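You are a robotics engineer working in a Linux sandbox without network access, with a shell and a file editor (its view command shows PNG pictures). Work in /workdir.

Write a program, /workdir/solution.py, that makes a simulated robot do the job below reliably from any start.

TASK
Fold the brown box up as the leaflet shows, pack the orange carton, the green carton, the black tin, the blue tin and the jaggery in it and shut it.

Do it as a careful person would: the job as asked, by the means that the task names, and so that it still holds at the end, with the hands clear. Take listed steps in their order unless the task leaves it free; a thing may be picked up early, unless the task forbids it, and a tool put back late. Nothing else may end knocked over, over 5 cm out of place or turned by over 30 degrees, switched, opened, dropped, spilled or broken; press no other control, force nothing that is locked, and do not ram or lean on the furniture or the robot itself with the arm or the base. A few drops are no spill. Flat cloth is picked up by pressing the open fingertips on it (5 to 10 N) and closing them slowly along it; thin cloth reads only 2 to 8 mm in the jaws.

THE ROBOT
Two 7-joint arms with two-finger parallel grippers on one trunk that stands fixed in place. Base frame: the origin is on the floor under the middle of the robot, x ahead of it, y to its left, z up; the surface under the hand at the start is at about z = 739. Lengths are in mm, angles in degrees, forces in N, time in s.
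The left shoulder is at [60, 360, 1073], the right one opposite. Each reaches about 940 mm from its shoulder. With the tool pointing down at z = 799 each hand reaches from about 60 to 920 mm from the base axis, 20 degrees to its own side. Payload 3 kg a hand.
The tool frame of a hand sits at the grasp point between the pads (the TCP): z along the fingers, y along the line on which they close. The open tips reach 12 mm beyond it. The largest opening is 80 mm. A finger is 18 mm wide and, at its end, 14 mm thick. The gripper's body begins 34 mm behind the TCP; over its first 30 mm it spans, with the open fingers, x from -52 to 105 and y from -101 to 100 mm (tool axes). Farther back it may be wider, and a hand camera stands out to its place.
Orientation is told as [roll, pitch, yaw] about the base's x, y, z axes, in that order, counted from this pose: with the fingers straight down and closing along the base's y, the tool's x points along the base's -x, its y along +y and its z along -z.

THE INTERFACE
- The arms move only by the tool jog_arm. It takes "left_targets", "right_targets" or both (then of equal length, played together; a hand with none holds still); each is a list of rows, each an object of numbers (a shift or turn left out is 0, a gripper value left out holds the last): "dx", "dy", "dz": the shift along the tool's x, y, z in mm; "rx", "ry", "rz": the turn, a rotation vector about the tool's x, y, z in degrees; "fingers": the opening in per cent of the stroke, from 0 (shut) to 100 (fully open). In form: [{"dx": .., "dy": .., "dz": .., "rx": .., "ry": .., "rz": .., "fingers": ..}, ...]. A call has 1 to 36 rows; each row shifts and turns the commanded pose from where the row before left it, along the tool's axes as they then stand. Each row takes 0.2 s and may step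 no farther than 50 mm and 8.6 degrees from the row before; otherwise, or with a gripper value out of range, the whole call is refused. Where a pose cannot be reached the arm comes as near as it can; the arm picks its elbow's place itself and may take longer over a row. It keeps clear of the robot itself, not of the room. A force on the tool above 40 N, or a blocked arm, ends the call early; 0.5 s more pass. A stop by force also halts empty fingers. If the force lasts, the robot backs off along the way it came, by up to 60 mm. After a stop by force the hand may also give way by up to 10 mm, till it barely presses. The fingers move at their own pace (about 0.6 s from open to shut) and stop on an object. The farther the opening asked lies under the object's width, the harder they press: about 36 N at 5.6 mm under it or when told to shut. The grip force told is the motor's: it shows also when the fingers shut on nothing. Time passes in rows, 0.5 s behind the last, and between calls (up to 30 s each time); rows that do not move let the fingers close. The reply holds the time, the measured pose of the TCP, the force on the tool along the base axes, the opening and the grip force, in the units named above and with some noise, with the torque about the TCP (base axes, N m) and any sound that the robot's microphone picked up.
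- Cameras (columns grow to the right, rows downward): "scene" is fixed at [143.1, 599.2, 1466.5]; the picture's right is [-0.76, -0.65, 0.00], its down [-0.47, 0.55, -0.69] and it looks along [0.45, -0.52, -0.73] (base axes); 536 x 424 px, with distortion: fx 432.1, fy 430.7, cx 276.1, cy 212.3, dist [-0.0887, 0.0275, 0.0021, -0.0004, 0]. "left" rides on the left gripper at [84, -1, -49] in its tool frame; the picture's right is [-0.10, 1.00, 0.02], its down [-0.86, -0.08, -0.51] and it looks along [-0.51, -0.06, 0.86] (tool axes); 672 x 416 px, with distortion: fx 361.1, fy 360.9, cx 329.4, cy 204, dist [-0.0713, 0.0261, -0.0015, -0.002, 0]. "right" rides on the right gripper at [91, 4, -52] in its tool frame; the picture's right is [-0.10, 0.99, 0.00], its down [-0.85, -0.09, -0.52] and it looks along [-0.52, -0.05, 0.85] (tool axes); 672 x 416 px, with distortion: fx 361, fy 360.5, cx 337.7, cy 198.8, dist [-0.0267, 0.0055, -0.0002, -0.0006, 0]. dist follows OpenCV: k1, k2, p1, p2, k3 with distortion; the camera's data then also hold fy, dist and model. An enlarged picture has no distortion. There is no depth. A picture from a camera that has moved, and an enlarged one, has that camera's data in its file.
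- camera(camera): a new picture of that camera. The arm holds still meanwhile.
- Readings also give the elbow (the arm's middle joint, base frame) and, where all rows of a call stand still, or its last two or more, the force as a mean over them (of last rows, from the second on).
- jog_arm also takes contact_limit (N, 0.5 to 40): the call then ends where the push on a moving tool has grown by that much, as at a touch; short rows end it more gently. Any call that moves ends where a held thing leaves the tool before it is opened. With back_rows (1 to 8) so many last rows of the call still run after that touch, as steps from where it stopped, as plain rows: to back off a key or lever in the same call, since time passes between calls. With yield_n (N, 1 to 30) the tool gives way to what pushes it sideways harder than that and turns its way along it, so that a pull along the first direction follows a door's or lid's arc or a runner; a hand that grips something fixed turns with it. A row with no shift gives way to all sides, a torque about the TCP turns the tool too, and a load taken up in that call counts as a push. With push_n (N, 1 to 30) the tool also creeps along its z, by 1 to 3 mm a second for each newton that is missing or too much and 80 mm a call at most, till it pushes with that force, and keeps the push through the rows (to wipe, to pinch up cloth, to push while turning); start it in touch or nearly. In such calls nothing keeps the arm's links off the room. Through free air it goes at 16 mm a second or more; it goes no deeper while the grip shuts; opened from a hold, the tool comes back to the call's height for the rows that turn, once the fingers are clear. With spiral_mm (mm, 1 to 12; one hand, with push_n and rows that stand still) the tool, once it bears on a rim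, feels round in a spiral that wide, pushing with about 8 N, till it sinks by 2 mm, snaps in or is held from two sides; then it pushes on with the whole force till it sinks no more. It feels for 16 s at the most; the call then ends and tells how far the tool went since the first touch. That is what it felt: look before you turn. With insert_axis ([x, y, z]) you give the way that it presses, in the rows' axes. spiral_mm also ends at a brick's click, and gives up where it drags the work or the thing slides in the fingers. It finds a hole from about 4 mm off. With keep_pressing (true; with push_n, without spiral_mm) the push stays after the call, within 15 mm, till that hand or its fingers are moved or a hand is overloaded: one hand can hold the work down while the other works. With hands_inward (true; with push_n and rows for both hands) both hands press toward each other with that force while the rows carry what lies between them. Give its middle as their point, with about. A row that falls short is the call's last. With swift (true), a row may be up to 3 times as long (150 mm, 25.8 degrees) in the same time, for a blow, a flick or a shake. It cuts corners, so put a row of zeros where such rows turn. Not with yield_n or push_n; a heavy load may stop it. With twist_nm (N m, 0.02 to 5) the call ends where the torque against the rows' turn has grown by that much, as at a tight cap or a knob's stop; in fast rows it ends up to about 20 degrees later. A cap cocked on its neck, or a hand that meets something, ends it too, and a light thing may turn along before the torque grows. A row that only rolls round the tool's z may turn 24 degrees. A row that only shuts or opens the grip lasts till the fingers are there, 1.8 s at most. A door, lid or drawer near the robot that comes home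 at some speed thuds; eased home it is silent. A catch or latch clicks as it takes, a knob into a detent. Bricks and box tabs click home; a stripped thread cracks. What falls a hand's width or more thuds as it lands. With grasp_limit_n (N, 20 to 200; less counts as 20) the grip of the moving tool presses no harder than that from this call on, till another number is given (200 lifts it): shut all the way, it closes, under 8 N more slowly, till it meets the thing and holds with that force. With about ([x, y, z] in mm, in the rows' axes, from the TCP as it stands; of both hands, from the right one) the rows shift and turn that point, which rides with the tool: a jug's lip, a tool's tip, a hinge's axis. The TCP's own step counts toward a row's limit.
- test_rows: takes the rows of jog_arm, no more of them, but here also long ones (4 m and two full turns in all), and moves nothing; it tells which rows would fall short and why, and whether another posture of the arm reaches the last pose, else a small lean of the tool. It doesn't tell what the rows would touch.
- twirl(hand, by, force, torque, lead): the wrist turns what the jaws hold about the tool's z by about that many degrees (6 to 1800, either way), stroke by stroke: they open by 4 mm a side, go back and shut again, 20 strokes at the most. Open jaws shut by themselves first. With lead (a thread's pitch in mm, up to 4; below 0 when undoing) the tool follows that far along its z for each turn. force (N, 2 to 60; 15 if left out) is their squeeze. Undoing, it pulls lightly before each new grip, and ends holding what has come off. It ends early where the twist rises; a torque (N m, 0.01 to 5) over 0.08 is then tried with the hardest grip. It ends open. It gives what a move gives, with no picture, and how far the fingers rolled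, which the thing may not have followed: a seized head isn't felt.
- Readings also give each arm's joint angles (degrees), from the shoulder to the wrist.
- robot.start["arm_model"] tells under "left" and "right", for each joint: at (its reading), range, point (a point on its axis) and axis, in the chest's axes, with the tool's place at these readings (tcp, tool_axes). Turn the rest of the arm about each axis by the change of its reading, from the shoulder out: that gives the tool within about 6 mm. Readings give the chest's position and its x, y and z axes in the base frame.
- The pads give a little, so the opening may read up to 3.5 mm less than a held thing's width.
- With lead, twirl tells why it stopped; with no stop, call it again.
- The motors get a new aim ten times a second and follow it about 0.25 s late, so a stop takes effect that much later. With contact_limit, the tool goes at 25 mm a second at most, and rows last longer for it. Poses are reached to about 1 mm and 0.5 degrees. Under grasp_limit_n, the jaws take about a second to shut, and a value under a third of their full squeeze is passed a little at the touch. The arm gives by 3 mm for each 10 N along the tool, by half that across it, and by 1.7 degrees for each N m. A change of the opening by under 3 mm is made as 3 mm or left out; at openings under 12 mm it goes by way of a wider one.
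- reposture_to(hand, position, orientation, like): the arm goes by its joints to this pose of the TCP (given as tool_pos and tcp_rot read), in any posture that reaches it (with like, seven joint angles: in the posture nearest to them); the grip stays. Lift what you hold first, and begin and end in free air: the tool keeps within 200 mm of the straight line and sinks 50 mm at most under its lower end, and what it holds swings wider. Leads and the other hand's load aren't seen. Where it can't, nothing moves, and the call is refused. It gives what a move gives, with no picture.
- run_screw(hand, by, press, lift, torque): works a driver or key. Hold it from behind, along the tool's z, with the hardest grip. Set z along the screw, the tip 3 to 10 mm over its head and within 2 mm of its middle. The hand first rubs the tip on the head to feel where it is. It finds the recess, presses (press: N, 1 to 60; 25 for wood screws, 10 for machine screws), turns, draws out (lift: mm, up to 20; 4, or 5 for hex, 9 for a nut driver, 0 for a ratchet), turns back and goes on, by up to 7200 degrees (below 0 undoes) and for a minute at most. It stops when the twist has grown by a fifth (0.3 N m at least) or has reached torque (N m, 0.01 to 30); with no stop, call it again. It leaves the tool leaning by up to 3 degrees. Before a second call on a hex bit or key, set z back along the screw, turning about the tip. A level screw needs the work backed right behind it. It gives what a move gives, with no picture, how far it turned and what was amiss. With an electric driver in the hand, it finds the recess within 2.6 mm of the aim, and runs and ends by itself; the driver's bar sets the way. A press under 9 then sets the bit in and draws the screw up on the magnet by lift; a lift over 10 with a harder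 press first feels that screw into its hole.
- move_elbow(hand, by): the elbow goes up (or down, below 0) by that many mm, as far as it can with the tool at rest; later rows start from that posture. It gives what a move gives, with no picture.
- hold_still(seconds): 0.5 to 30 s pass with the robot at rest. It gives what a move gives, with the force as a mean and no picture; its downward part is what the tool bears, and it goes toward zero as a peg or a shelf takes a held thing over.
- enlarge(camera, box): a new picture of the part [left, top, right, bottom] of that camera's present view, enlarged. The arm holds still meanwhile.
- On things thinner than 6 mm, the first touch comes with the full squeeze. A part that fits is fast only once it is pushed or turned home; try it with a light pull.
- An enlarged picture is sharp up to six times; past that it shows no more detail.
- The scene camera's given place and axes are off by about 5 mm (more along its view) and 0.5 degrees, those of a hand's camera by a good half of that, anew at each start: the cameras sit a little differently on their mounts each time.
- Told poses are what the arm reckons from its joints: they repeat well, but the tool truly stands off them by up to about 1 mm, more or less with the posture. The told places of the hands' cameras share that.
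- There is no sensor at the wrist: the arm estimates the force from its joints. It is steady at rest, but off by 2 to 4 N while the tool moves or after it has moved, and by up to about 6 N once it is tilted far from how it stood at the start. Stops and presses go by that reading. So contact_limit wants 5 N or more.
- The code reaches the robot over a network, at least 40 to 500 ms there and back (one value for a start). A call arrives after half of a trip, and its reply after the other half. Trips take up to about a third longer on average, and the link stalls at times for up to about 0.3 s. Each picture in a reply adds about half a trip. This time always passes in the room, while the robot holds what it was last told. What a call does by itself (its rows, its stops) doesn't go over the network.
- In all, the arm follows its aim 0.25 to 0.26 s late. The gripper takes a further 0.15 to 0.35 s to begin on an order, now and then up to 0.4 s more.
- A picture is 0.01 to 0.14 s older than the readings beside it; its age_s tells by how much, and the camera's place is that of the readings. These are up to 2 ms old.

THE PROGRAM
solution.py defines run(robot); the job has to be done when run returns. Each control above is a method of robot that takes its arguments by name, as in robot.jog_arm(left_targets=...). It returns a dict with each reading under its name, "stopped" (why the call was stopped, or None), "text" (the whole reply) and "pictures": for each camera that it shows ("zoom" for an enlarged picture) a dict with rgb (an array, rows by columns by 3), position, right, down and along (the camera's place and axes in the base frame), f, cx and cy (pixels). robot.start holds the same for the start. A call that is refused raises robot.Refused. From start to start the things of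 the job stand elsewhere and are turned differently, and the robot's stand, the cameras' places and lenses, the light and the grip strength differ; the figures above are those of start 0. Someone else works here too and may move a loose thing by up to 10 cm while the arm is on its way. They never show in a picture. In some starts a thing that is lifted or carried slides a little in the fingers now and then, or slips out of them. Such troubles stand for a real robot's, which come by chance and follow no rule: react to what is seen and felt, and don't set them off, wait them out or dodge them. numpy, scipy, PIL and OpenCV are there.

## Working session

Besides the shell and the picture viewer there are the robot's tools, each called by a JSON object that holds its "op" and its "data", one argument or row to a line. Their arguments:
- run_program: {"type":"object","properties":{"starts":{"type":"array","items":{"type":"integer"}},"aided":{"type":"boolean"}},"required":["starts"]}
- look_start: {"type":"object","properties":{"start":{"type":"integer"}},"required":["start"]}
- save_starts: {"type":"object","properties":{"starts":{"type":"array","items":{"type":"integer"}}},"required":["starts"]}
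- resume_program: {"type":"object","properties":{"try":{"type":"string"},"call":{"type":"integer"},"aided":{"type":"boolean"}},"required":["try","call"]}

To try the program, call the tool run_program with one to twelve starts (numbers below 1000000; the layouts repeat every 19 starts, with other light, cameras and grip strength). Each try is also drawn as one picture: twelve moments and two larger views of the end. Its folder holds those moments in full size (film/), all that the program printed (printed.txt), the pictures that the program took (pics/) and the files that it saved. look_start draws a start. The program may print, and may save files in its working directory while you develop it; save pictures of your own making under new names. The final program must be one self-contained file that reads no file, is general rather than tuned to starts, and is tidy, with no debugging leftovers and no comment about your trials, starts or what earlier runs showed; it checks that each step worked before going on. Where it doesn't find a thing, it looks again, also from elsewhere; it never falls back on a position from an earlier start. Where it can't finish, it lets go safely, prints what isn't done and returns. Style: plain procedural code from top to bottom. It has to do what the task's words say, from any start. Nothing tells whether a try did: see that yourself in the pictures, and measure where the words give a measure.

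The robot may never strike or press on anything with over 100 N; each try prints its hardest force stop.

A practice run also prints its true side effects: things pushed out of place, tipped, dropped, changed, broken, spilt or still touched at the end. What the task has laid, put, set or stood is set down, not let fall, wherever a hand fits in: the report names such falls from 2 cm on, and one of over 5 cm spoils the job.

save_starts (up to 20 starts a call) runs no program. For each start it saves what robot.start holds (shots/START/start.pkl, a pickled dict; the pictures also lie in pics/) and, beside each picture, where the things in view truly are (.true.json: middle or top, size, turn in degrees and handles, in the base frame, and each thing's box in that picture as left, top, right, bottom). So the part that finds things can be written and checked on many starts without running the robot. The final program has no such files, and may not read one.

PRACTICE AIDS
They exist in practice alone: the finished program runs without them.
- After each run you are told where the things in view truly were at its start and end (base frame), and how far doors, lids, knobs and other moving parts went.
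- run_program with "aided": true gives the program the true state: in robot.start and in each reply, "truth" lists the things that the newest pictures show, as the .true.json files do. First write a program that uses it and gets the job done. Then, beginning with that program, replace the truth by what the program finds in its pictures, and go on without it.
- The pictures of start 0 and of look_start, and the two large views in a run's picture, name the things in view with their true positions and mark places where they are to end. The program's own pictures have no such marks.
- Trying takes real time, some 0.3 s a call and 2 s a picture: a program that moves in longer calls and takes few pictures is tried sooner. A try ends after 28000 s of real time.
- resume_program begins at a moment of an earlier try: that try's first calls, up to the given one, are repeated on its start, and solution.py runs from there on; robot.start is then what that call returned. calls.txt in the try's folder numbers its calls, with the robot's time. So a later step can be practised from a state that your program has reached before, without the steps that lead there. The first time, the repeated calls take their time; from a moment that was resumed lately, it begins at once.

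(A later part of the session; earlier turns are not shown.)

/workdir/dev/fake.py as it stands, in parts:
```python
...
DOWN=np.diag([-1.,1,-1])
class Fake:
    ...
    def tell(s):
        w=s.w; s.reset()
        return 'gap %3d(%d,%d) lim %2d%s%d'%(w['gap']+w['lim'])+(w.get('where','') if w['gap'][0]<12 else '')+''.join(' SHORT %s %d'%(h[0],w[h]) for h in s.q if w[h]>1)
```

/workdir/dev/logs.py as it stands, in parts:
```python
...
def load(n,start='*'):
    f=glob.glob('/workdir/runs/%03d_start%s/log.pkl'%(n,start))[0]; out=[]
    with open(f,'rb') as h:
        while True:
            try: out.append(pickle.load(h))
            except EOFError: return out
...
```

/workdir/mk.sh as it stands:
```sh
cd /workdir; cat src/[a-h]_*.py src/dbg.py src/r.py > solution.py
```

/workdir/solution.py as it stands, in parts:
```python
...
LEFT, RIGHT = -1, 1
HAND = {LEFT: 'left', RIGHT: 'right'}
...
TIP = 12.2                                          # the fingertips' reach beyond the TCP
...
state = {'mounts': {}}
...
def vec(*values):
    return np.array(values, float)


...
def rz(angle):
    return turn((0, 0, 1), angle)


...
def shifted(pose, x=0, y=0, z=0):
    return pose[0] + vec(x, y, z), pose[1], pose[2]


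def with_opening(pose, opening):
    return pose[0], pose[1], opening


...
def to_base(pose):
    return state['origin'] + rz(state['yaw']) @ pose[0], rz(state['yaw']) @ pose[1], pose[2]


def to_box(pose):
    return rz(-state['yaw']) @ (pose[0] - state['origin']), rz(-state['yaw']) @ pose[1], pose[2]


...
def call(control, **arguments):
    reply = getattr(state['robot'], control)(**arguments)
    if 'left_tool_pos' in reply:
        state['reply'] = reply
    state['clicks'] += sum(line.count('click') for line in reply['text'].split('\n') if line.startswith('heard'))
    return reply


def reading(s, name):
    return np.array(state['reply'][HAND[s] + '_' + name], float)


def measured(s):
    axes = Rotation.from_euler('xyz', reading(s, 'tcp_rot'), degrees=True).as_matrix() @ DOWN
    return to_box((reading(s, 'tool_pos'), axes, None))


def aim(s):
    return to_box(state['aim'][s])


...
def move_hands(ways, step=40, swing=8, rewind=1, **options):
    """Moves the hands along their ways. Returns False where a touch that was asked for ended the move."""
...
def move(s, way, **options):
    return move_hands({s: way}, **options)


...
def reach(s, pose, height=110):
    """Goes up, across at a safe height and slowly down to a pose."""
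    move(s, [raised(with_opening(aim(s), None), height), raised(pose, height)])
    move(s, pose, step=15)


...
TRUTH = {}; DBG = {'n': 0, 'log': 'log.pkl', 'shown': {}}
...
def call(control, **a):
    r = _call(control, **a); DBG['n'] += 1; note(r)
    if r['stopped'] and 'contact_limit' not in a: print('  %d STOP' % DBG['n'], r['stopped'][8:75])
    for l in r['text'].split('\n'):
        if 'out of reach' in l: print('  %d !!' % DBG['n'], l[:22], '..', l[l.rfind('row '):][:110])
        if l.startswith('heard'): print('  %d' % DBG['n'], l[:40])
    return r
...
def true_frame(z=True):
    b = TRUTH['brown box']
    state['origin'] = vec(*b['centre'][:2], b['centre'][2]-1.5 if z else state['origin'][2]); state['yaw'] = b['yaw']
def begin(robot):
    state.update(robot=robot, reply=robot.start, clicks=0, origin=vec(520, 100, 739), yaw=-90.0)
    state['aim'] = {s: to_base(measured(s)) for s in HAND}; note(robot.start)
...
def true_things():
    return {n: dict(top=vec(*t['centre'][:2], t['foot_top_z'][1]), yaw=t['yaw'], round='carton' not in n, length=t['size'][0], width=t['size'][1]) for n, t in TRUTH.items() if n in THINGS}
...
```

```bash
cd /workdir; cp src/r.py dev/r_job.py; cat > src/r.py <<'E'
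def post(x, y, z, heading):
    return to_box((vec(x, y, state['origin'][2] + z), rz(heading) @ DOWN, 0))
def snap(tag, *cams):
    DBG['tag'] = tag
    for c in cams: call('camera', camera=c)
    DBG['tag'] = None; mark(tag)
def job():
    move_hands({s: post(430, 175 - 155 * s, 310, 0) for s in HAND}); snap('ahead', 'left', 'right')
    move_hands({s: post(520, 110 - 240 * s, 450, 90 * s) for s in HAND}); snap('high', 'left', 'right')
    true_frame(); c = to_base((vec(0, 60, 0), DOWN, 0))[0]; x, y = np.clip(c[:2], (470, 100), (600, 240))
    move_hands({s: post(x, y - 165 * s, 250, 90 * s) for s in HAND}); snap('low', 'left', 'right')
    move(RIGHT, post(450, -250, 300, 0))
    x, y = to_base((vec(0, 50, 0), DOWN, 0))[0][:2]
    reach(LEFT, post(x, y, 28, -90)); move(LEFT, post(x, y, 2, -90), step=3, contact_limit=7); print('touch %.1f' % (measured(LEFT)[0][2] - TIP - 3), reading(LEFT, 'ft_force'))
    move(LEFT, [post(x, y, 40, -90), post(x, y, 150, -90), post(520, 420, 280, -90)]); mark('touch')
    for x, y in ((430, -320), (430, -100), (600, -200)): move(RIGHT, post(x, y, 300, 0)); snap('wide', 'right')
    for n, t in true_things().items():
        h = 10 if t['round'] else (t['yaw'] + 80) % 180 - 80
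        p = t['top'] + rz(h) @ vec(25, 0, 0)
        move(RIGHT, with_opening(post(p[0], p[1], 170, h), 0)); snap('close', 'right')
        move(RIGHT, with_opening(post(*t['top'][:2], 66, h), t['width'] + 12), step=20); snap('near', 'right'); move(RIGHT, shifted(aim(RIGHT), z=60))
def run(robot):
    begin(robot)
    try: job()
    except RuntimeError as e: print('FAILED', str(e)[:80])
E
sh mk.sh; export OMP_NUM_THREADS=1; cat > /tmp/d.py <<'E'
import sys; sys.path.insert(0,'/workdir'); sys.path.insert(0,'/workdir/dev')
import io, contextlib, pickle, json, glob
from fake import *
import solution as m
for k in range(19):
    st=pickle.load(open('shots/%d/start.pkl'%k,'rb')); T={}
    for f in glob.glob('shots/%d/pics/*.true.json'%k): T.update({t['name']:t for t in json.load(open(f))['things']})
    b=T['brown box']; m.DBG['log']='/dev/null'; f=Fake(b['centre'],b['yaw'],st['left_joint angles'],st['right_joint angles']); out=[]
    def mark(t):
        w=f.w; s=f.tell()
        if w['gap'][0]<30 or w['lim'][0]<5 or 'SHORT' in s: out.append(t+' '+s)
    m.mark=mark
    with contextlib.redirect_stdout(io.StringIO()): m.TRUTH.update(T); m.begin(f); m.job()
    print(k,np.round(st['left_tool_pos']),np.round(st['right_tool_pos']),' | '.join(out))
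E
python /tmp/d.py
```

```text
0 [ 564.  153. 1016.] [ 541. -378. 1038.] 
1 [ 545.  182. 1070.] [ 585. -332.  992.] 
2 [ 480.   62. 1010.] [ 477. -317.  976.] 
3 [ 532.  -14. 1070.] [ 377. -388. 1046.] 
4 [ 637.  254. 1018.] [ 565. -246. 1037.] 
5 [486. 309. 987.] [ 595. -163. 1015.] 
6 [ 602.  184. 1057.] [ 530. -319. 1039.] 
7 [ 504.  190. 1001.] [ 578. -303. 1060.] 
8 [ 571.  172. 1051.] [ 507. -179. 1074.] 
9 [642. 210. 988.] [ 596. -227. 1016.] 
10 [ 581.  110. 1040.] [ 436. -382. 1040.] 
11 [ 513.  163. 1053.] [ 509. -334. 1002.] 
12 [ 606.  248. 1056.] [ 640. -155.  993.] 
13 [ 657.  194. 1010.] [ 618. -303. 1051.] close gap 394(5,5) lim  3r4 SHORT r 7 | near gap 398(5,5) lim -24r4 SHORT r 32 | close gap 419(8,5) lim -24r4 SHORT r 274 | near gap 462(8,5) lim -24r4 SHORT r 259 | close gap 377(8,5) lim -24r4 SHORT r 288 | near gap 373(8,5) lim -24r4 SHORT r 269
14 [ 539.  277. 1036.] [ 600. -239. 1014.] 
15 [483.  47. 986.] [ 407. -497. 1020.] 
16 [ 515.  108. 1066.] [ 547. -404.  999.] 
17 [ 500.  158. 1073.] [ 598. -228. 1063.] 
18 [ 563.  265. 1008.] [ 588. -244. 1050.] 
```

```bash
cd /workdir; python - <<'E'
s=open('src/r.py').read()
s=s.replace("        move(RIGHT, with_opening(post(p[0]","        d = p[:2] - (60, -360); p[:2] -= d * max(0, 1 - 760 / np.linalg.norm(d))\n        move(RIGHT, with_opening(post(p[0]")
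open('src/r.py','w').write(s)
E
sh mk.sh; OMP_NUM_THREADS=1 python /tmp/d.py | grep gap; python -c "
import pickle; s=pickle.load(open('shots/3/start.pkl','rb')); print(s['arm_model']['right']['joints'][0] if 'joints' in s['arm_model']['right'] else s['arm_model']['right'].keys(), s['chest position'])"
```

```text
dict_keys(['at', 'range', 'point', 'axis', 'slides', 'tcp', 'tool_axes']) [-0.1, 0.2, 1072.9]
```

{"op": "run_program", "data": {
  "starts": [38,39,40,41,42,43,44,45,46,47],
  "aided": true
}}

```text
start 38: the program ran to its end; ended at 54 s after 45 calls; force stops 0; side effects: none; picture: runs/066_start38/film.png
truly, at the start (base frame, mm): brown box middle [442.0, 171.0, 740.0], turned -88.0 degrees; orange carton middle [556.0, -305.0, 756.0], turned 149.0 degrees; green carton middle [654.0, -326.0, 756.0], turned 97.0 degrees; black tin middle [674.0, -228.0, 757.0], turned -113.0 degrees; blue tin middle [581.0, -179.0, 757.0], turned -148.0 degrees; jaggery middle [655.0, -110.0, 758.0], turned 79.0 degrees; brown box back wall middle [546.0, 174.0, 740.0], turned to -0.0 degrees (shut 90.0, open 0.0); brown box lid middle [645.0, 177.0, 740.0], turned to 0.0 degrees (shut 90.0, open 0.0); brown box right back ear middle [550.0, 58.0, 740.0], turned to 0.0 degrees (shut 90.0, open 0.0); brown box right lid wing middle [652.0, 71.0, 740.0], turned to 0.0 degrees (shut 90.0, open 0.0); brown box left back ear middle [542.0, 290.0, 740.0], turned to 0.0 degrees (shut 90.0, open 0.0); brown box left lid wing middle [645.0, 283.0, 740.0], turned to 0.0 degrees (shut 90.0, open 0.0); brown box right side middle [446.0, 54.0, 740.0], turned to -0.0 degrees (shut 90.0, open 0.0); brown box lid flap middle [740.0, 180.0, 740.0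], turned to 0.0 degrees (shut 90.0, open 0.0); brown box left side middle [438.0, 287.0, 740.0], turned to -0.0 degrees (shut 90.0, open 0.0); brown box front wall middle [338.0, 167.0, 740.0], turned to -0.0 degrees (shut 90.0, open 0.0)
truly, at the end (base frame, mm): brown box middle [442.0, 171.0, 740.0], turned -88.0 degrees; orange carton middle [556.0, -305.0, 756.0], turned 149.0 degrees; brown box inside top [444.0, 171.0, 742.0], turned -88.0 degrees; green carton middle [654.0, -326.0, 756.0], turned 97.0 degrees; black tin middle [674.0, -228.0, 757.0], turned -113.0 degrees; blue tin middle [581.0, -179.0, 757.0], turned -148.0 degrees; jaggery middle [655.0, -110.0, 758.0], turned 79.0 degrees; remedy board middle [626.0, -215.0, 743.0], turned 171.0 degrees; brown box right lid wing middle [652.0, 71.0, 740.0], turned to 0.0 degrees (shut 90.0, open 0.0); brown box right back ear middle [550.0, 57.0, 740.0], turned to 0.0 degrees (shut 90.0, open 0.0); brown box right side middle [446.0, 54.0, 740.0], turned to 0.0 degrees (shut 90.0, open 0.0); brown box left back ear middle [542.0, 290.0, 740.0], turned to 0.0 degrees (shut 90.0, open 0.0); brown box lid middle [645.0, 177.0, 740.0], turned to -0.0 degrees (shut 90.0, open 0.0); brown box left side middle [438.0, 287.0, 740.0], turned to 0.0 degrees (shut 90.0, open 0.0); brown box lid flap middle [740.0, 180.0, 740.0], turned to 0.0 degrees (shut 90.0, open 0.0); brown box back wall middle [546.0, 174.0, 740.0], turned to -0.0 degrees (shut 90.0, open 0.0)
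truly, parts that move: brown box back wall turns from 90 (shut) to 0 (open) degrees: -0 at the start, -0 to -0 on the way, -0 at the end; brown box lid turns from 90 (shut) to 0 (open) degrees: 0 at the start, 0 to 0 on the way, -0 at the end; brown box right back ear turns from 90 (shut) to 0 (open) degrees: 0 at the start, 0 to 0 on the way, 0 at the end; brown box right lid wing turns from 90 (shut) to 0 (open) degrees: 0 at the start, 0 to 0 on the way, 0 at the end; brown box left back ear turns from 90 (shut) to 0 (open) degrees: 0 at the start, 0 to 0 on the way, 0 at the end; brown box left lid wing turns from 90 (shut) to 0 (open) degrees: 0 at the start, 0 to 0 on the way, 0 at the end; brown box right side turns from 90 (shut) to 0 (open) degrees: -0 at the start, -0 to -0 on the way, 0 at the end; brown box lid flap turns from 90 (shut) to 0 (open) degrees: 0 at the start, 0 to 0 on the way, 0 at the end
touch 0.4 [-0.1  2.   0. ]

start 39: the program ran to its end; ended at 58 s after 45 calls; force stops 0; side effects: none; picture: runs/066_start39/film.png
truly, at the start (base frame, mm): brown box middle [561.0, 181.0, 751.0], turned -73.0 degrees; orange carton middle [575.0, -97.0, 767.0], turned -64.0 degrees; brown box inside top [563.0, 182.0, 752.0], turned -73.0 degrees; green carton middle [588.0, -197.0, 767.0], turned -120.0 degrees; black tin middle [635.0, -75.0, 766.0], turned -160.0 degrees; blue tin middle [648.0, -207.0, 766.0], turned -49.0 degrees; jaggery middle [737.0, -114.0, 767.0], turned -108.0 degrees; brown box back wall middle [661.0, 212.0, 751.0], turned to -0.0 degrees (shut 90.0, open 0.0); brown box right back ear middle [694.0, 100.0, 751.0], turned to 0.0 degrees (shut 90.0, open 0.0); brown box right side middle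 [595.0, 70.0, 751.0], turned to 0.0 degrees (shut 90.0, open 0.0); brown box lid middle [756.0, 241.0, 751.0], turned to 0.0 degrees (shut 90.0, open 0.0); brown box left back ear middle [627.0, 323.0, 751.0], turned to 0.0 degrees (shut 90.0, open 0.0); brown box right lid wing middle [790.0, 140.0, 751.0], turned to 0.0 degrees (shut 90.0, open 0.0); brown box left side middle [527.0, 293.0, 751.0], turned to 0.0 degrees (shut 90.0, open 0.0); brown box front wall middle [462.0, 151.0, 751.0], turned to -0.0 degrees (shut 90.0, open 0.0); brown box left lid wing middle [728.0, 343.0, 751.0], turned to 0.0 degrees (shut 90.0, open 0.0)
truly, at the end (base frame, mm): brown box middle [562.0, 181.0, 751.0], turned -73.0 degrees; brown box inside top [563.0, 182.0, 752.0], turned -73.0 degrees; black tin middle [635.0, -75.0, 766.0], turned -160.0 degrees; blue tin middle [648.0, -207.0, 766.0], turned -49.0 degrees; jaggery middle [737.0, -114.0, 767.0], turned -108.0 degrees; remedy board middle [653.0, -140.0, 753.0], turned 97.0 degrees; brown box right back ear middle [695.0, 100.0, 751.0], turned to 0.0 degrees (shut 90.0, open 0.0); brown box right side middle [596.0, 70.0, 751.0], turned to 0.0 degrees (shut 90.0, open 0.0); brown box right lid wing middle [790.0, 140.0, 751.0], turned to 0.0 degrees (shut 90.0, open 0.0); brown box left side middle [528.0, 293.0, 751.0], turned to 0.0 degrees (shut 90.0, open 0.0); brown box right front ear middle [495.0, 39.0, 751.0], turned to 0.0 degrees (shut 90.0, open 0.0); brown box left back ear middle [627.0, 323.0, 751.0], turned to 0.0 degrees (shut 90.0, open 0.0); brown box left front ear middle [427.0, 262.0, 751.0], turned to 0.0 degrees (shut 90.0, open 0.0); remedy leaflet middle [981.0, 128.0, 882.0], turned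 -102.0 degrees; brown box back wall middle [661.0, 212.0, 751.0], turned to -0.0 degrees (shut 90.0, open 0.0); brown box left lid wing middle [728.0, 343.0, 751.0], turned to 0.0 degrees (shut 90.0, open 0.0)
truly, parts that move: brown box back wall turns from 90 (shut) to 0 (open) degrees: -0 at the start, -0 to -0 on the way, -0 at the end; brown box right back ear turns from 90 (shut) to 0 (open) degrees: 0 at the start, 0 to 0 on the way, 0 at the end; brown box right side turns from 90 (shut) to 0 (open) degrees: 0 at the start, 0 to 0 on the way, 0 at the end; brown box lid turns from 90 (shut) to 0 (open) degrees: 0 at the start, 0 to 0 on the way, -0 at the end; brown box left back ear turns from 90 (shut) to 0 (open) degrees: 0 at the start, 0 to 0 on the way, 0 at the end; brown box right lid wing turns from 90 (shut) to 0 (open) degrees: 0 at the start, 0 to 0 on the way, 0 at the end; brown box left side turns from 90 (shut) to 0 (open) degrees: 0 at the start, 0 to 0 on the way, 0 at the end; brown box front wall turns from 90 (shut) to 0 (open) degrees: -0 at the start, -0 to -0 on the way, 0 at the end
touch -0.5 [-2.8 -1.2  0.6]

start 40: the program ran to its end; ended at 66 s after 45 calls; force stops 0; side effects: none; picture: runs/066_start40/film.png
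truly, at the start (base frame, mm): brown box middle [522.0, 116.0, 735.0], turned 7.0 degrees; orange carton middle [603.0, -233.0, 751.0], turned 98.0 degrees; brown box inside top [521.0, 118.0, 737.0], turned 7.0 degrees; green carton middle [572.0, -313.0, 751.0], turned 141.0 degrees; black tin middle [509.0, -203.0, 752.0], turned -42.0 degrees; blue tin middle [471.0, -303.0, 752.0], turned 80.0 degrees; jaggery middle [417.0, -244.0, 752.0], turned 31.0 degrees; brown box right side middle [638.0, 129.0, 735.0], turned to 0.0 degrees (shut 90.0, open 0.0); brown box right back ear middle [626.0, 232.0, 735.0], turned to 0.0 degrees (shut 90.0, open 0.0); brown box right front ear middle [649.0, 25.0, 735.0], turned to -0.0 degrees (shut 90.0, open 0.0); brown box back wall middle [510.0, 219.0, 735.0], turned to -0.0 degrees (shut 90.0, open 0.0); brown box front wall middle [533.0, 12.0, 735.0], turned to -0.0 degrees (shut 90.0, open 0.0); brown box wall top middle [537.0, -16.0, 735.0], turned to -0.0 degrees (shut 90.0, open 0.0); brown box inner wall middle [540.0, -44.0, 735.0], turned to -0.0 degrees (shut 90.0, open 0.0); brown box right lid wing middle [604.0, 333.0, 735.0], turned to 0.0 degrees (shut 90.0, open 0.0); brown box left side middle [406.0, 103.0, 735.0], turned to 0.0 degrees (shut 90.0, open 0.0)
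truly, at the end (base frame, mm): brown box middle [522.0, 116.0, 735.0], turned 7.0 degrees; orange carton middle [603.0, -233.0, 751.0], turned 98.0 degrees; brown box inside top [521.0, 117.0, 737.0], turned 7.0 degrees; green carton middle [572.0, -313.0, 751.0], turned 141.0 degrees; black tin middle [509.0, -203.0, 752.0], turned -42.0 degrees; blue tin middle [471.0, -303.0, 752.0], turned 80.0 degrees; jaggery middle [417.0, -244.0, 752.0], turned 31.0 degrees; remedy board middle [503.0, -267.0, 738.0], turned -96.0 degrees; brown box inner wall middle [540.0, -44.0, 735.0], turned to -0.0 degrees (shut 90.0, open 0.0); brown box left front ear middle [418.0, -2.0, 735.0], turned to 0.0 degrees (shut 90.0, open 0.0); brown box lid flap middle [488.0, 412.0, 735.0], turned to 0.0 degrees (shut 90.0, open 0.0); brown box wall top middle [537.0, -16.0, 735.0], turned to -0.0 degrees (shut 90.0, open 0.0); brown box lid middle [499.0, 318.0, 735.0], turned to -0.0 degrees (shut 90.0, open 0.0); brown box right lid wing middle [604.0, 333.0, 735.0], turned to 0.0 degrees (shut 90.0, open 0.0); brown box front wall middle [534.0, 12.0, 735.0], turned to 0.0 degrees (shut 90.0, open 0.0); brown box left lid wing middle [393.0, 309.0, 735.0], turned to 0.0 degrees (shut 90.0, open 0.0)
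truly, parts that move: brown box right side turns from 90 (shut) to 0 (open) degrees: 0 at the start, 0 to 0 on the way, 0 at the end; brown box right back ear turns from 90 (shut) to 0 (open) degrees: 0 at the start, 0 to 0 on the way, 0 at the end; brown box right front ear turns from 90 (shut) to 0 (open) degrees: -0 at the start, -0 to -0 on the way, 0 at the end; brown box back wall turns from 90 (shut) to 0 (open) degrees: -0 at the start, -0 to -0 on the way, 0 at the end; brown box front wall turns from 90 (shut) to 0 (open) degrees: -0 at the start, -0 to -0 on the way, 0 at the end; brown box wall top turns from 90 (shut) to 0 (open) degrees: -0 at the start, -0 to -0 on the way, -0 at the end; brown box inner wall turns from 90 (shut) to 0 (open) degrees: -0 at the start, -0 to -0 on the way, -0 at the end; brown box right lid wing turns from 90 (shut) to 0 (open) degrees: 0 at the start, 0 to 0 on the way, 0 at the end
touch 0.3 [-0.9  1.5  0.5]

start 41: the program ran to its end; ended at 59 s after 45 calls; force stops 0; side effects: none; picture: runs/066_start41/film.png
truly, at the start (base frame, mm): brown box middle [477.0, 68.0, 736.0], turned -133.0 degrees; orange carton middle [476.0, -433.0, 751.0], turned -104.0 degrees; brown box inside top [478.0, 66.0, 737.0], turned -133.0 degrees; green carton middle [417.0, -345.0, 751.0], turned -74.0 degrees; black tin middle [530.0, -296.0, 752.0], turned -3.0 degrees; blue tin middle [548.0, -412.0, 752.0], turned -145.0 degrees; jaggery middle [622.0, -304.0, 752.0], turned 9.0 degrees; remedy board middle [524.0, -361.0, 738.0], turned 114.0 degrees; brown box back wall middle [553.0, -4.0, 736.0], turned to -0.0 degrees (shut 90.0, open 0.0); brown box lid middle [625.0, -71.0, 736.0],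 turned to 0.0 degrees (shut 90.0, open 0.0); brown box left back ear middle [632.0, 82.0, 736.0], turned to 0.0 degrees (shut 90.0, open 0.0); brown box right back ear middle [473.0, -88.0, 736.0], turned to 0.0 degrees (shut 90.0, open 0.0); brown box left lid wing middle [700.0, 4.0, 736.0], turned to 0.0 degrees (shut 90.0, open 0.0); brown box right lid wing middle [555.0, -151.0, 736.0], turned to 0.0 degrees (shut 90.0, open 0.0); yellow towel middle [321.0, -627.0, 755.0], its own corners [[336.0, -737.0, 735.0], [389.0, -686.0, 749.0], [276.0, -497.0, 735.0], [345.0, -703.0, 777.0]], 18% lying open; brown box left side middle [557.0, 153.0, 736.0], turned to 0.0 degrees (shut 90.0, open 0.0)
truly, at the end (base frame, mm): brown box middle [477.0, 68.0, 736.0], turned -133.0 degrees; brown box inside top [478.0, 66.0, 737.0], turned -133.0 degrees; black tin middle [530.0, -296.0, 752.0], turned -3.0 degrees; blue tin middle [548.0, -412.0, 752.0], turned -145.0 degrees; jaggery middle [622.0, -304.0, 752.0], turned 9.0 degrees; remedy board middle [524.0, -361.0, 738.0], turned 114.0 degrees; brown box right lid wing middle [555.0, -151.0, 736.0], turned to 0.0 degrees (shut 90.0, open 0.0); brown box lid flap middle [694.0, -136.0, 736.0], turned to 0.0 degrees (shut 90.0, open 0.0); brown box lid middle [625.0, -71.0, 736.0], turned to 0.0 degrees (shut 90.0, open 0.0); brown box right back ear middle [473.0, -88.0, 736.0], turned to 0.0 degrees (shut 90.0, open 0.0); brown box back wall middle [553.0, -4.0, 736.0], turned to -0.0 degrees (shut 90.0, open 0.0); brown box left lid wing middle [700.0, 4.0, 736.0], turned to 0.0 degrees (shut 90.0, open 0.0); brown box left front ear middle [480.0, 224.0, 736.0], turned to 0.0 degrees (shut 90.0, open 0.0);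 brown box right side middle [397.0, -18.0, 736.0], turned to 0.0 degrees (shut 90.0, open 0.0); brown box left side middle [557.0, 153.0, 736.0], turned to 0.0 degrees (shut 90.0, open 0.0); brown box inner wall middle [360.0, 177.0, 736.0], turned to -0.0 degrees (shut 90.0, open 0.0)
truly, parts that move: brown box back wall turns from 90 (shut) to 0 (open) degrees: -0 at the start, -0 to -0 on the way, -0 at the end; brown box lid turns from 90 (shut) to 0 (open) degrees: 0 at the start, 0 to 0 on the way, 0 at the end; brown box left back ear turns from 90 (shut) to 0 (open) degrees: 0 at the start, 0 to 0 on the way, 0 at the end; brown box right back ear turns from 90 (shut) to 0 (open) degrees: 0 at the start, 0 to 0 on the way, 0 at the end; brown box left lid wing turns from 90 (shut) to 0 (open) degrees: 0 at the start, 0 to 0 on the way, 0 at the end; brown box right lid wing turns from 90 (shut) to 0 (open) degrees: 0 at the start, 0 to 0 on the way, 0 at the end; brown box left side turns from 90 (shut) to 0 (open) degrees: 0 at the start, 0 to 0 on the way, 0 at the end; brown box right side turns from 90 (shut) to 0 (open) degrees: 0 at the start, 0 to 0 on the way, 0 at the end
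touch -0.4 [-0.4  0.6  0.3]

start 42: the program ran to its end; ended at 60 s after 45 calls; force stops 0; side effects: none; picture: runs/066_start42/film.png
truly, at the start (base frame, mm): brown box middle [598.0, 171.0, 751.0], turned 26.0 degrees; orange carton middle [561.0, -263.0, 769.0], turned -28.0 degrees; brown box inside top [598.0, 173.0, 753.0], turned 26.0 degrees; green carton middle [633.0, -197.0, 769.0], turned -103.0 degrees; black tin middle [559.0, -141.0, 768.0], turned -98.0 degrees; blue tin middle [492.0, -206.0, 768.0], turned 117.0 degrees; jaggery middle [485.0, -113.0, 768.0], turned 13.0 degrees; brown box back wall middle [553.0, 265.0, 751.0], turned to -0.0 degrees (shut 90.0, open 0.0); brown box right back ear middle [658.0, 315.0, 751.0], turned to 0.0 degrees (shut 90.0, open 0.0); brown box right side middle [703.0, 222.0, 751.0], turned to 0.0 degrees (shut 90.0, open 0.0); brown box lid middle [510.0, 354.0, 751.0], turned to 0.0 degrees (shut 90.0, open 0.0); brown box left back ear middle [448.0, 214.0, 751.0], turned to 0.0 degrees (shut 90.0, open 0.0); brown box right lid wing middle [604.0, 403.0, 751.0], turned to 0.0 degrees (shut 90.0, open 0.0); brown box left side middle [493.0, 120.0, 751.0], turned to 0.0 degrees (shut 90.0, open 0.0); remedy board middle [543.0, -174.0, 754.0], turned -145.0 degrees; brown box front wall middle [644.0, 77.0, 751.0], turned to -0.0 degrees (shut 90.0, open 0.0)
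truly, at the end (base frame, mm): brown box middle [598.0, 171.0, 751.0], turned 26.0 degrees; orange carton middle [561.0, -263.0, 769.0], turned -28.0 degrees; brown box inside top [598.0, 173.0, 753.0], turned 26.0 degrees; green carton middle [633.0, -197.0, 769.0], turned -103.0 degrees; black tin middle [559.0, -141.0, 768.0], turned -98.0 degrees; blue tin middle [492.0, -206.0, 768.0], turned 117.0 degrees; jaggery middle [485.0, -113.0, 768.0], turned 13.0 degrees; remedy board middle [543.0, -174.0, 754.0], turned -145.0 degrees; brown box left front ear middle [539.0, 26.0, 751.0], turned to 0.0 degrees (shut 90.0, open 0.0); brown box inner wall middle [668.0, 27.0, 751.0], turned to -0.0 degrees (shut 90.0, open 0.0); brown box left side middle [493.0, 120.0, 751.0], turned to 0.0 degrees (shut 90.0, open 0.0); brown box wall top middle [656.0, 52.0, 751.0], turned to -0.0 degrees (shut 90.0, open 0.0); brown box front wall middle [644.0, 77.0, 751.0], turned to 0.0 degrees (shut 90.0, open 0.0); brown box lid flap middle [468.0, 439.0, 751.0], turned to 0.0 degrees (shut 90.0, open 0.0); brown box lid middle [509.0, 354.0, 751.0], turned to 0.0 degrees (shut 90.0, open 0.0); brown box right lid wing middle [604.0, 403.0, 751.0], turned to 0.0 degrees (shut 90.0, open 0.0)
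truly, parts that move: brown box back wall turns from 90 (shut) to 0 (open) degrees: -0 at the start, -0 to -0 on the way, -0 at the end; brown box right back ear turns from 90 (shut) to 0 (open) degrees: 0 at the start, 0 to 0 on the way, 0 at the end; brown box right side turns from 90 (shut) to 0 (open) degrees: 0 at the start, 0 to 0 on the way, 0 at the end; brown box lid turns from 90 (shut) to 0 (open) degrees: 0 at the start, 0 to 0 on the way, 0 at the end; brown box left back ear turns from 90 (shut) to 0 (open) degrees: 0 at the start, 0 to 0 on the way, 0 at the end; brown box right lid wing turns from 90 (shut) to 0 (open) degrees: 0 at the start, 0 to 0 on the way, 0 at the end; brown box left side turns from 90 (shut) to 0 (open) degrees: 0 at the start, 0 to 0 on the way, 0 at the end; brown box front wall turns from 90 (shut) to 0 (open) degrees: -0 at the start, -0 to -0 on the way, 0 at the end
touch 0.4 [2.7 0.  0.1]

start 43: the program ran to its end; ended at 51 s after 45 calls; force stops 0; side effects: none; picture: runs/066_start43/film.png
truly, at the start (base frame, mm): brown box middle [405.0, 227.0, 744.0], turned -55.0 degrees; orange carton middle [591.0, -13.0, 761.0], turned -137.0 degrees; brown box inside top [406.0, 228.0, 745.0], turned -55.0 degrees; green carton middle [488.0, 5.0, 761.0], turned -163.0 degrees; black tin middle [492.0, -72.0, 761.0], turned 141.0 degrees; blue tin middle [605.0, -114.0, 761.0], turned -65.0 degrees; jaggery middle [570.0, -170.0, 761.0], turned 2.0 degrees; brown box lid middle [570.0, 345.0, 744.0], turned to 0.0 degrees (shut 90.0, open 0.0); brown box back wall middle [490.0, 287.0, 744.0], turned to -0.0 degrees (shut 90.0, open 0.0); brown box right lid wing middle [634.0, 260.0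, 744.0], turned to 0.0 degrees (shut 90.0, open 0.0); remedy board middle [552.0, -88.0, 747.0], turned 2.0 degrees; brown box left lid wing middle [511.0, 433.0, 744.0], turned to 0.0 degrees (shut 90.0, open 0.0); brown box lid flap middle [647.0, 399.0, 744.0], turned to 0.0 degrees (shut 90.0, open 0.0); brown box right back ear middle [557.0, 192.0, 744.0], turned to 0.0 degrees (shut 90.0, open 0.0); brown box left back ear middle [422.0, 382.0, 744.0], turned to 0.0 degrees (shut 90.0, open 0.0); brown box right side middle [472.0, 132.0, 744.0], turned to 0.0 degrees (shut 90.0, open 0.0)
truly, at the end (base frame, mm): brown box middle [405.0, 227.0, 744.0], turned -55.0 degrees; orange carton middle [591.0, -13.0, 761.0], turned -137.0 degrees; brown box inside top [406.0, 228.0, 745.0], turned -55.0 degrees; green carton middle [488.0, 5.0, 761.0], turned -163.0 degrees; black tin middle [492.0, -72.0, 761.0], turned 141.0 degrees; blue tin middle [605.0, -114.0, 761.0], turned -65.0 degrees; jaggery middle [570.0, -170.0, 761.0], turned 2.0 degrees; remedy board middle [552.0, -88.0, 747.0], turned 2.0 degrees; brown box left lid wing middle [511.0, 433.0, 744.0], turned to 0.0 degrees (shut 90.0, open 0.0); brown box lid middle [570.0, 345.0, 744.0], turned to 0.0 degrees (shut 90.0, open 0.0); brown box left back ear middle [422.0, 382.0, 744.0], turned to 0.0 degrees (shut 90.0, open 0.0); brown box lid flap middle [647.0, 399.0, 744.0], turned to 0.0 degrees (shut 90.0, open 0.0); brown box back wall middle [490.0, 287.0, 744.0], turned to -0.0 degrees (shut 90.0, open 0.0); brown box right front ear middle [387.0, 71.0, 744.0], turned to 0.0 degrees (shut 90.0, open 0.0); brown box right side middle [472.0, 132.0, 744.0], turned to 0.0 degrees (shut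 90.0, open 0.0); brown box right lid wing middle [634.0, 260.0, 744.0], turned to 0.0 degrees (shut 90.0, open 0.0)
truly, parts that move: brown box lid turns from 90 (shut) to 0 (open) degrees: 0 at the start, 0 to 0 on the way, 0 at the end; brown box back wall turns from 90 (shut) to 0 (open) degrees: -0 at the start, -0 to -0 on the way, -0 at the end; brown box right lid wing turns from 90 (shut) to 0 (open) degrees: 0 at the start, 0 to 0 on the way, 0 at the end; brown box left lid wing turns from 90 (shut) to 0 (open) degrees: 0 at the start, 0 to 0 on the way, 0 at the end; brown box lid flap turns from 90 (shut) to 0 (open) degrees: 0 at the start, 0 to 0 on the way, 0 at the end; brown box right back ear turns from 90 (shut) to 0 (open) degrees: 0 at the start, 0 to 0 on the way, 0 at the end; brown box left back ear turns from 90 (shut) to 0 (open) degrees: 0 at the start, 0 to 0 on the way, 0 at the end; brown box right side turns from 90 (shut) to 0 (open) degrees: 0 at the start, 0 to 0 on the way, 0 at the end
touch -0.6 [-2.   1.4  1.2]

start 44: the program ran to its end; ended at 54 s after 45 calls; force stops 0; side effects: none; picture: runs/066_start44/film.png
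truly, at the start (base frame, mm): brown box middle [588.0, 180.0, 733.0], turned -26.0 degrees; orange carton middle [783.0, -147.0, 751.0], turned -25.0 degrees; brown box inside top [589.0, 181.0, 735.0], turned -26.0 degrees; green carton middle [682.0, -98.0, 751.0], turned 89.0 degrees; black tin middle [744.0, -213.0, 750.0], turned -128.0 degrees; blue tin middle [638.0, -166.0, 750.0], turned -64.0 degrees; jaggery middle [634.0, -265.0, 750.0], turned -178.0 degrees; brown box left side middle [483.0, 231.0, 733.0], turned to 0.0 degrees (shut 90.0, open 0.0); brown box left front ear middle [437.0, 137.0, 733.0], turned to -0.0 degrees (shut 90.0, open 0.0); brown box front wall middle [542.0, 86.0, 733.0], turned to -0.0 degrees (shut 90.0, open 0.0); brown box wall top middle [530.0, 61.0, 733.0], turned to -0.0 degrees (shut 90.0, open 0.0); brown box inner wall middle [517.0, 36.0, 733.0], turned to -0.0 degrees (shut 90.0, open 0.0); brown box left back ear middle [529.0, 324.0, 733.0], turned to 0.0 degrees (shut 90.0, open 0.0); remedy board middle [698.0, -191.0, 736.0], turned -28.0 degrees; brown box back wall middle [634.0, 273.0, 733.0], turned to -0.0 degrees (shut 90.0, open 0.0); brown box right side middle [693.0, 128.0, 733.0], turned to 0.0 degrees (shut 90.0, open 0.0)
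truly, at the end (base frame, mm): brown box middle [588.0, 180.0, 733.0], turned -26.0 degrees; orange carton middle [783.0, -147.0, 751.0], turned -25.0 degrees; brown box inside top [589.0, 181.0, 735.0], turned -26.0 degrees; green carton middle [682.0, -98.0, 751.0], turned 89.0 degrees; black tin middle [744.0, -213.0, 750.0], turned -128.0 degrees; blue tin middle [638.0, -166.0, 750.0], turned -64.0 degrees; jaggery middle [634.0, -265.0, 750.0], turned -178.0 degrees; remedy board middle [698.0, -191.0, 736.0], turned -28.0 degrees; brown box left lid wing middle [584.0, 412.0, 733.0], turned to 0.0 degrees (shut 90.0, open 0.0); brown box left back ear middle [529.0, 324.0, 733.0], turned to 0.0 degrees (shut 90.0, open 0.0); brown box right front ear middle [646.0, 34.0, 733.0], turned to 0.0 degrees (shut 90.0, open 0.0); brown box lid middle [678.0, 362.0, 733.0], turned to 0.0 degrees (shut 90.0, open 0.0); brown box back wall middle [634.0, 273.0, 733.0], turned to -0.0 degrees (shut 90.0, open 0.0); brown box left side middle [483.0, 231.0, 733.0], turned to 0.0 degrees (shut 90.0, open 0.0); red tray middle [765.0, -552.0, 742.0], turned -79.0 degrees; brown box lid flap middle [719.0, 447.0, 733.0], turned to 0.0 degrees (shut 90.0, open 0.0)
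truly, parts that move: brown box left side turns from 90 (shut) to 0 (open) degrees: 0 at the start, 0 to 0 on the way, 0 at the end; brown box left front ear turns from 90 (shut) to 0 (open) degrees: -0 at the start, -0 to -0 on the way, -0 at the end; brown box front wall turns from 90 (shut) to 0 (open) degrees: -0 at the start, -0 to -0 on the way, 0 at the end; brown box wall top turns from 90 (shut) to 0 (open) degrees: -0 at the start, -0 to -0 on the way, -0 at the end; brown box inner wall turns from 90 (shut) to 0 (open) degrees: -0 at the start, -0 to -0 on the way, -0 at the end; brown box left back ear turns from 90 (shut) to 0 (open) degrees: 0 at the start, 0 to 0 on the way, 0 at the end; brown box back wall turns from 90 (shut) to 0 (open) degrees: -0 at the start, -0 to -0 on the way, -0 at the end; brown box right side turns from 90 (shut) to 0 (open) degrees: 0 at the start, 0 to 0 on the way, 0 at the end
touch 0.4 [ 0.4  0.3 -0.2]

start 45: the program ran to its end; ended at 63 s after 45 calls; force stops 0; side effects: none; picture: runs/066_start45/film.png
truly, at the start (base frame, mm): brown box middle [591.0, 204.0, 743.0], turned -131.0 degrees; orange carton middle [540.0, -14.0, 759.0], turned 35.0 degrees; brown box inside top [592.0, 203.0, 745.0], turned -131.0 degrees; green carton middle [502.0, -117.0, 759.0], turned -95.0 degrees; black tin middle [608.0, -76.0, 759.0], turned -3.0 degrees; blue tin middle [563.0, -151.0, 759.0], turned -91.0 degrees; jaggery middle [640.0, -197.0, 759.0], turned -54.0 degrees; brown box left side middle [668.0, 292.0, 743.0], turned to 0.0 degrees (shut 90.0, open 0.0); brown box left front ear middle [588.0, 361.0, 743.0], turned to -0.0 degrees (shut 90.0, open 0.0); brown box front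 wall middle [512.0, 273.0, 743.0], turned to -0.0 degrees (shut 90.0, open 0.0); brown box wall top middle [491.0, 292.0, 743.0], turned to -0.0 degrees (shut 90.0, open 0.0); brown box inner wall middle [470.0, 310.0, 743.0], turned to -0.0 degrees (shut 90.0, open 0.0); brown box left back ear middle [746.0, 224.0, 743.0], turned to 0.0 degrees (shut 90.0, open 0.0); brown box back wall middle [669.0, 136.0, 743.0], turned to -0.0 degrees (shut 90.0, open 0.0); remedy board middle [583.0, -128.0, 745.0], turned 50.0 degrees; brown box right side middle [514.0, 117.0, 743.0], turned to 0.0 degrees (shut 90.0, open 0.0)
truly, at the end (base frame, mm): brown box middle [591.0, 204.0, 743.0], turned -131.0 degrees; orange carton middle [540.0, -14.0, 759.0], turned 35.0 degrees; brown box inside top [592.0, 203.0, 745.0], turned -131.0 degrees; green carton middle [502.0, -117.0, 759.0], turned -95.0 degrees; black tin middle [608.0, -76.0, 759.0], turned -3.0 degrees; blue tin middle [563.0, -151.0, 759.0], turned -91.0 degrees; jaggery middle [640.0, -197.0, 759.0], turned -54.0 degrees; remedy board middle [583.0, -128.0, 745.0], turned 50.0 degrees; brown box right lid wing middle [677.0, -11.0, 743.0], turned to 0.0 degrees (shut 90.0, open 0.0); brown box right back ear middle [593.0, 48.0, 743.0], turned to 0.0 degrees (shut 90.0, open 0.0); brown box left front ear middle [589.0, 361.0, 743.0], turned to 0.0 degrees (shut 90.0, open 0.0); brown box lid flap middle [815.0, 8.0, 743.0], turned to 0.0 degrees (shut 90.0, open 0.0); brown box inner wall middle [470.0, 310.0, 743.0], turned to -0.0 degrees (shut 90.0, open 0.0); brown box wall top middle [491.0, 292.0, 743.0], turned to -0.0 degrees (shut 90.0, open 0.0); brown box lid middle [744.0, 71.0, 743.0],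 turned to -0.0 degrees (shut 90.0, open 0.0); brown box front wall middle [512.0, 273.0, 743.0], turned to 0.0 degrees (shut 90.0, open 0.0)
truly, parts that move: brown box left side turns from 90 (shut) to 0 (open) degrees: 0 at the start, 0 to 0 on the way, 0 at the end; brown box left front ear turns from 90 (shut) to 0 (open) degrees: -0 at the start, -0 to -0 on the way, 0 at the end; brown box front wall turns from 90 (shut) to 0 (open) degrees: -0 at the start, -0 to -0 on the way, 0 at the end; brown box wall top turns from 90 (shut) to 0 (open) degrees: -0 at the start, -0 to -0 on the way, -0 at the end; brown box inner wall turns from 90 (shut) to 0 (open) degrees: -0 at the start, -0 to -0 on the way, -0 at the end; brown box left back ear turns from 90 (shut) to 0 (open) degrees: 0 at the start, 0 to 0 on the way, 0 at the end; brown box back wall turns from 90 (shut) to 0 (open) degrees: -0 at the start, -0 to -0 on the way, 0 at the end; brown box right side turns from 90 (shut) to 0 (open) degrees: 0 at the start, 0 to 0 on the way, 0 at the end
touch 0.3 [-1.5 -1.   1.5]

start 46: the program ran to its end; ended at 54 s after 45 calls; force stops 0; side effects: none; picture: runs/066_start46/film.png
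truly, at the start (base frame, mm): brown box middle [629.0, 204.0, 747.0], turned -61.0 degrees; orange carton middle [533.0, -94.0, 764.0], turned -177.0 degrees; brown box inside top [630.0, 205.0, 749.0], turned -61.0 degrees; green carton middle [544.0, -178.0, 764.0], turned -9.0 degrees; black tin middle [625.0, -191.0, 764.0], turned -55.0 degrees; blue tin middle [614.0, -111.0, 764.0], turned -180.0 degrees; jaggery middle [682.0, -146.0, 764.0], turned 78.0 degrees; brown box left side middle [572.0, 306.0, 747.0], turned to 0.0 degrees (shut 90.0, open 0.0); brown box back wall middle [720.0, 255.0, 747.0], turned to -0.0 degrees (shut 90.0, open 0.0); brown box left back ear middle [663.0, 357.0, 747.0], turned to 0.0 degrees (shut 90.0, open 0.0); brown box front wall middle [537.0, 154.0, 747.0], turned to -0.0 degrees (shut 90.0, open 0.0); brown box left front ear middle [480.0, 255.0, 747.0], turned to -0.0 degrees (shut 90.0, open 0.0); brown box wall top middle [513.0, 140.0, 747.0], turned to -0.0 degrees (shut 90.0, open 0.0); brown box right side middle [685.0, 102.0, 747.0], turned to 0.0 degrees (shut 90.0, open 0.0); brown box inner wall middle [488.0, 126.0, 747.0], turned to -0.0 degrees (shut 90.0, open 0.0); remedy board middle [608.0, -131.0, 750.0], turned 95.0 degrees
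truly, at the end (base frame, mm): brown box middle [629.0, 204.0, 747.0], turned -61.0 degrees; brown box inside top [630.0, 205.0, 749.0], turned -61.0 degrees; black tin middle [625.0, -191.0, 764.0], turned -55.0 degrees; blue tin middle [614.0, -111.0, 764.0], turned -180.0 degrees; jaggery middle [682.0, -146.0, 764.0], turned 78.0 degrees; remedy board middle [608.0, -131.0, 750.0], turned 95.0 degrees; brown box right front ear middle [594.0, 51.0, 747.0], turned to 0.0 degrees (shut 90.0, open 0.0); brown box right side middle [686.0, 102.0, 747.0], turned to 0.0 degrees (shut 90.0, open 0.0); brown box left side middle [572.0, 306.0, 747.0], turned to 0.0 degrees (shut 90.0, open 0.0); brown box left back ear middle [663.0, 356.0, 747.0], turned to 0.0 degrees (shut 90.0, open 0.0); brown box left front ear middle [481.0, 255.0, 747.0], turned to 0.0 degrees (shut 90.0, open 0.0); brown box right back ear middle [776.0, 153.0, 747.0], turned to 0.0 degrees (shut 90.0, open 0.0); brown box wall top middle [513.0, 139.0, 747.0], turned to -0.0 degrees (shut 90.0, open 0.0); brown box front wall middle [538.0, 153.0, 747.0], turned to 0.0 degrees (shut 90.0, open 0.0); brown box inner wall middle [489.0, 126.0, 747.0], turned to -0.0 degrees (shut 90.0, open 0.0); brown box left lid wing middle [758.0, 397.0, 747.0], turned to 0.0 degrees (shut 90.0, open 0.0)
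truly, parts that move: brown box left side turns from 90 (shut) to 0 (open) degrees: 0 at the start, 0 to 0 on the way, 0 at the end; brown box back wall turns from 90 (shut) to 0 (open) degrees: -0 at the start, -0 to -0 on the way, -0 at the end; brown box left back ear turns from 90 (shut) to 0 (open) degrees: 0 at the start, 0 to 0 on the way, 0 at the end; brown box front wall turns from 90 (shut) to 0 (open) degrees: -0 at the start, -0 to -0 on the way, 0 at the end; brown box left front ear turns from 90 (shut) to 0 (open) degrees: -0 at the start, -0 to -0 on the way, 0 at the end; brown box wall top turns from 90 (shut) to 0 (open) degrees: -0 at the start, -0 to -0 on the way, -0 at the end; brown box right side turns from 90 (shut) to 0 (open) degrees: 0 at the start, 0 to 0 on the way, 0 at the end; brown box inner wall turns from 90 (shut) to 0 (open) degrees: -0 at the start, -0 to -0 on the way, -0 at the end
touch 0.1 [-2.  -1.1  1.1]

start 47: the program ran to its end; ended at 57 s after 45 calls; force stops 0; side effects: none; picture: runs/066_start47/film.png
truly, at the start (base frame, mm): brown box middle [524.0, 252.0, 750.0], turned 5.0 degrees; orange carton middle [645.0, -177.0, 766.0], turned 151.0 degrees; brown box inside top [524.0, 253.0, 752.0], turned 5.0 degrees; green carton middle [691.0, -114.0, 766.0], turned -116.0 degrees; black tin middle [635.0, -76.0, 767.0], turned 71.0 degrees; blue tin middle [574.0, -144.0, 767.0], turned -73.0 degrees; jaggery middle [549.0, -17.0, 767.0], turned -88.0 degrees; remedy board middle [619.0, -98.0, 753.0], turned -130.0 degrees; brown box right side middle [641.0, 261.0, 750.0], turned to 0.0 degrees (shut 90.0, open 0.0); remedy leaflet middle [868.0, 293.0, 881.0], turned -76.0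 degrees; brown box right front ear middle [649.0, 156.0, 750.0], turned to -0.0 degrees (shut 90.0, open 0.0); brown box right back ear middle [632.0, 364.0, 750.0], turned to 0.0 degrees (shut 90.0, open 0.0); brown box front wall middle [533.0, 148.0, 750.0], turned to -0.0 degrees (shut 90.0, open 0.0); brown box back wall middle [516.0, 355.0, 750.0], turned to -0.0 degrees (shut 90.0, open 0.0); brown box wall top middle [535.0, 119.0, 750.0], turned to -0.0 degrees (shut 90.0, open 0.0); brown box inner wall middle [537.0, 91.0, 750.0], turned to -0.0 degrees (shut 90.0, open 0.0)
truly, at the end (base frame, mm): brown box middle [524.0, 252.0, 750.0], turned 5.0 degrees; orange carton middle [645.0, -177.0, 766.0], turned 151.0 degrees; brown box inside top [524.0, 253.0, 752.0], turned 5.0 degrees; green carton middle [691.0, -114.0, 766.0], turned -116.0 degrees; black tin middle [635.0, -76.0, 767.0], turned 71.0 degrees; blue tin middle [574.0, -144.0, 767.0], turned -73.0 degrees; jaggery middle [549.0, -17.0, 767.0], turned -88.0 degrees; remedy board middle [619.0, -98.0, 753.0], turned -130.0 degrees; brown box inner wall middle [537.0, 91.0, 750.0], turned to -0.0 degrees (shut 90.0, open 0.0); brown box wall top middle [535.0, 119.0, 750.0], turned to -0.0 degrees (shut 90.0, open 0.0); brown box front wall middle [533.0, 148.0, 750.0], turned to 0.0 degrees (shut 90.0, open 0.0); brown box right front ear middle [649.0, 156.0, 750.0], turned to 0.0 degrees (shut 90.0, open 0.0); brown box left front ear middle [416.0, 138.0, 750.0], turned to 0.0 degrees (shut 90.0, open 0.0); brown box lid middle [508.0, 454.0, 750.0], turned to -0.0 degrees (shut 90.0, open 0.0); brown box back wall middle [516.0, 355.0, 750.0], turned to -0.0 degrees (shut 90.0,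 open 0.0); brown box right lid wing middle [614.0, 466.0, 750.0], turned to 0.0 degrees (shut 90.0, open 0.0)
truly, parts that move: brown box right side turns from 90 (shut) to 0 (open) degrees: 0 at the start, 0 to 0 on the way, 0 at the end; brown box right front ear turns from 90 (shut) to 0 (open) degrees: -0 at the start, -0 to -0 on the way, 0 at the end; brown box right back ear turns from 90 (shut) to 0 (open) degrees: 0 at the start, 0 to 0 on the way, 0 at the end; brown box front wall turns from 90 (shut) to 0 (open) degrees: -0 at the start, -0 to -0 on the way, 0 at the end; brown box back wall turns from 90 (shut) to 0 (open) degrees: -0 at the start, -0 to -0 on the way, -0 at the end; brown box wall top turns from 90 (shut) to 0 (open) degrees: -0 at the start, -0 to -0 on the way, -0 at the end; brown box inner wall turns from 90 (shut) to 0 (open) degrees: -0 at the start, -0 to -0 on the way, -0 at the end; brown box left back ear turns from 90 (shut) to 0 (open) degrees: 0 at the start, 0 to 0 on the way, 0 at the end
touch 0.2 [ 0.2 -0.2  1.5]
```

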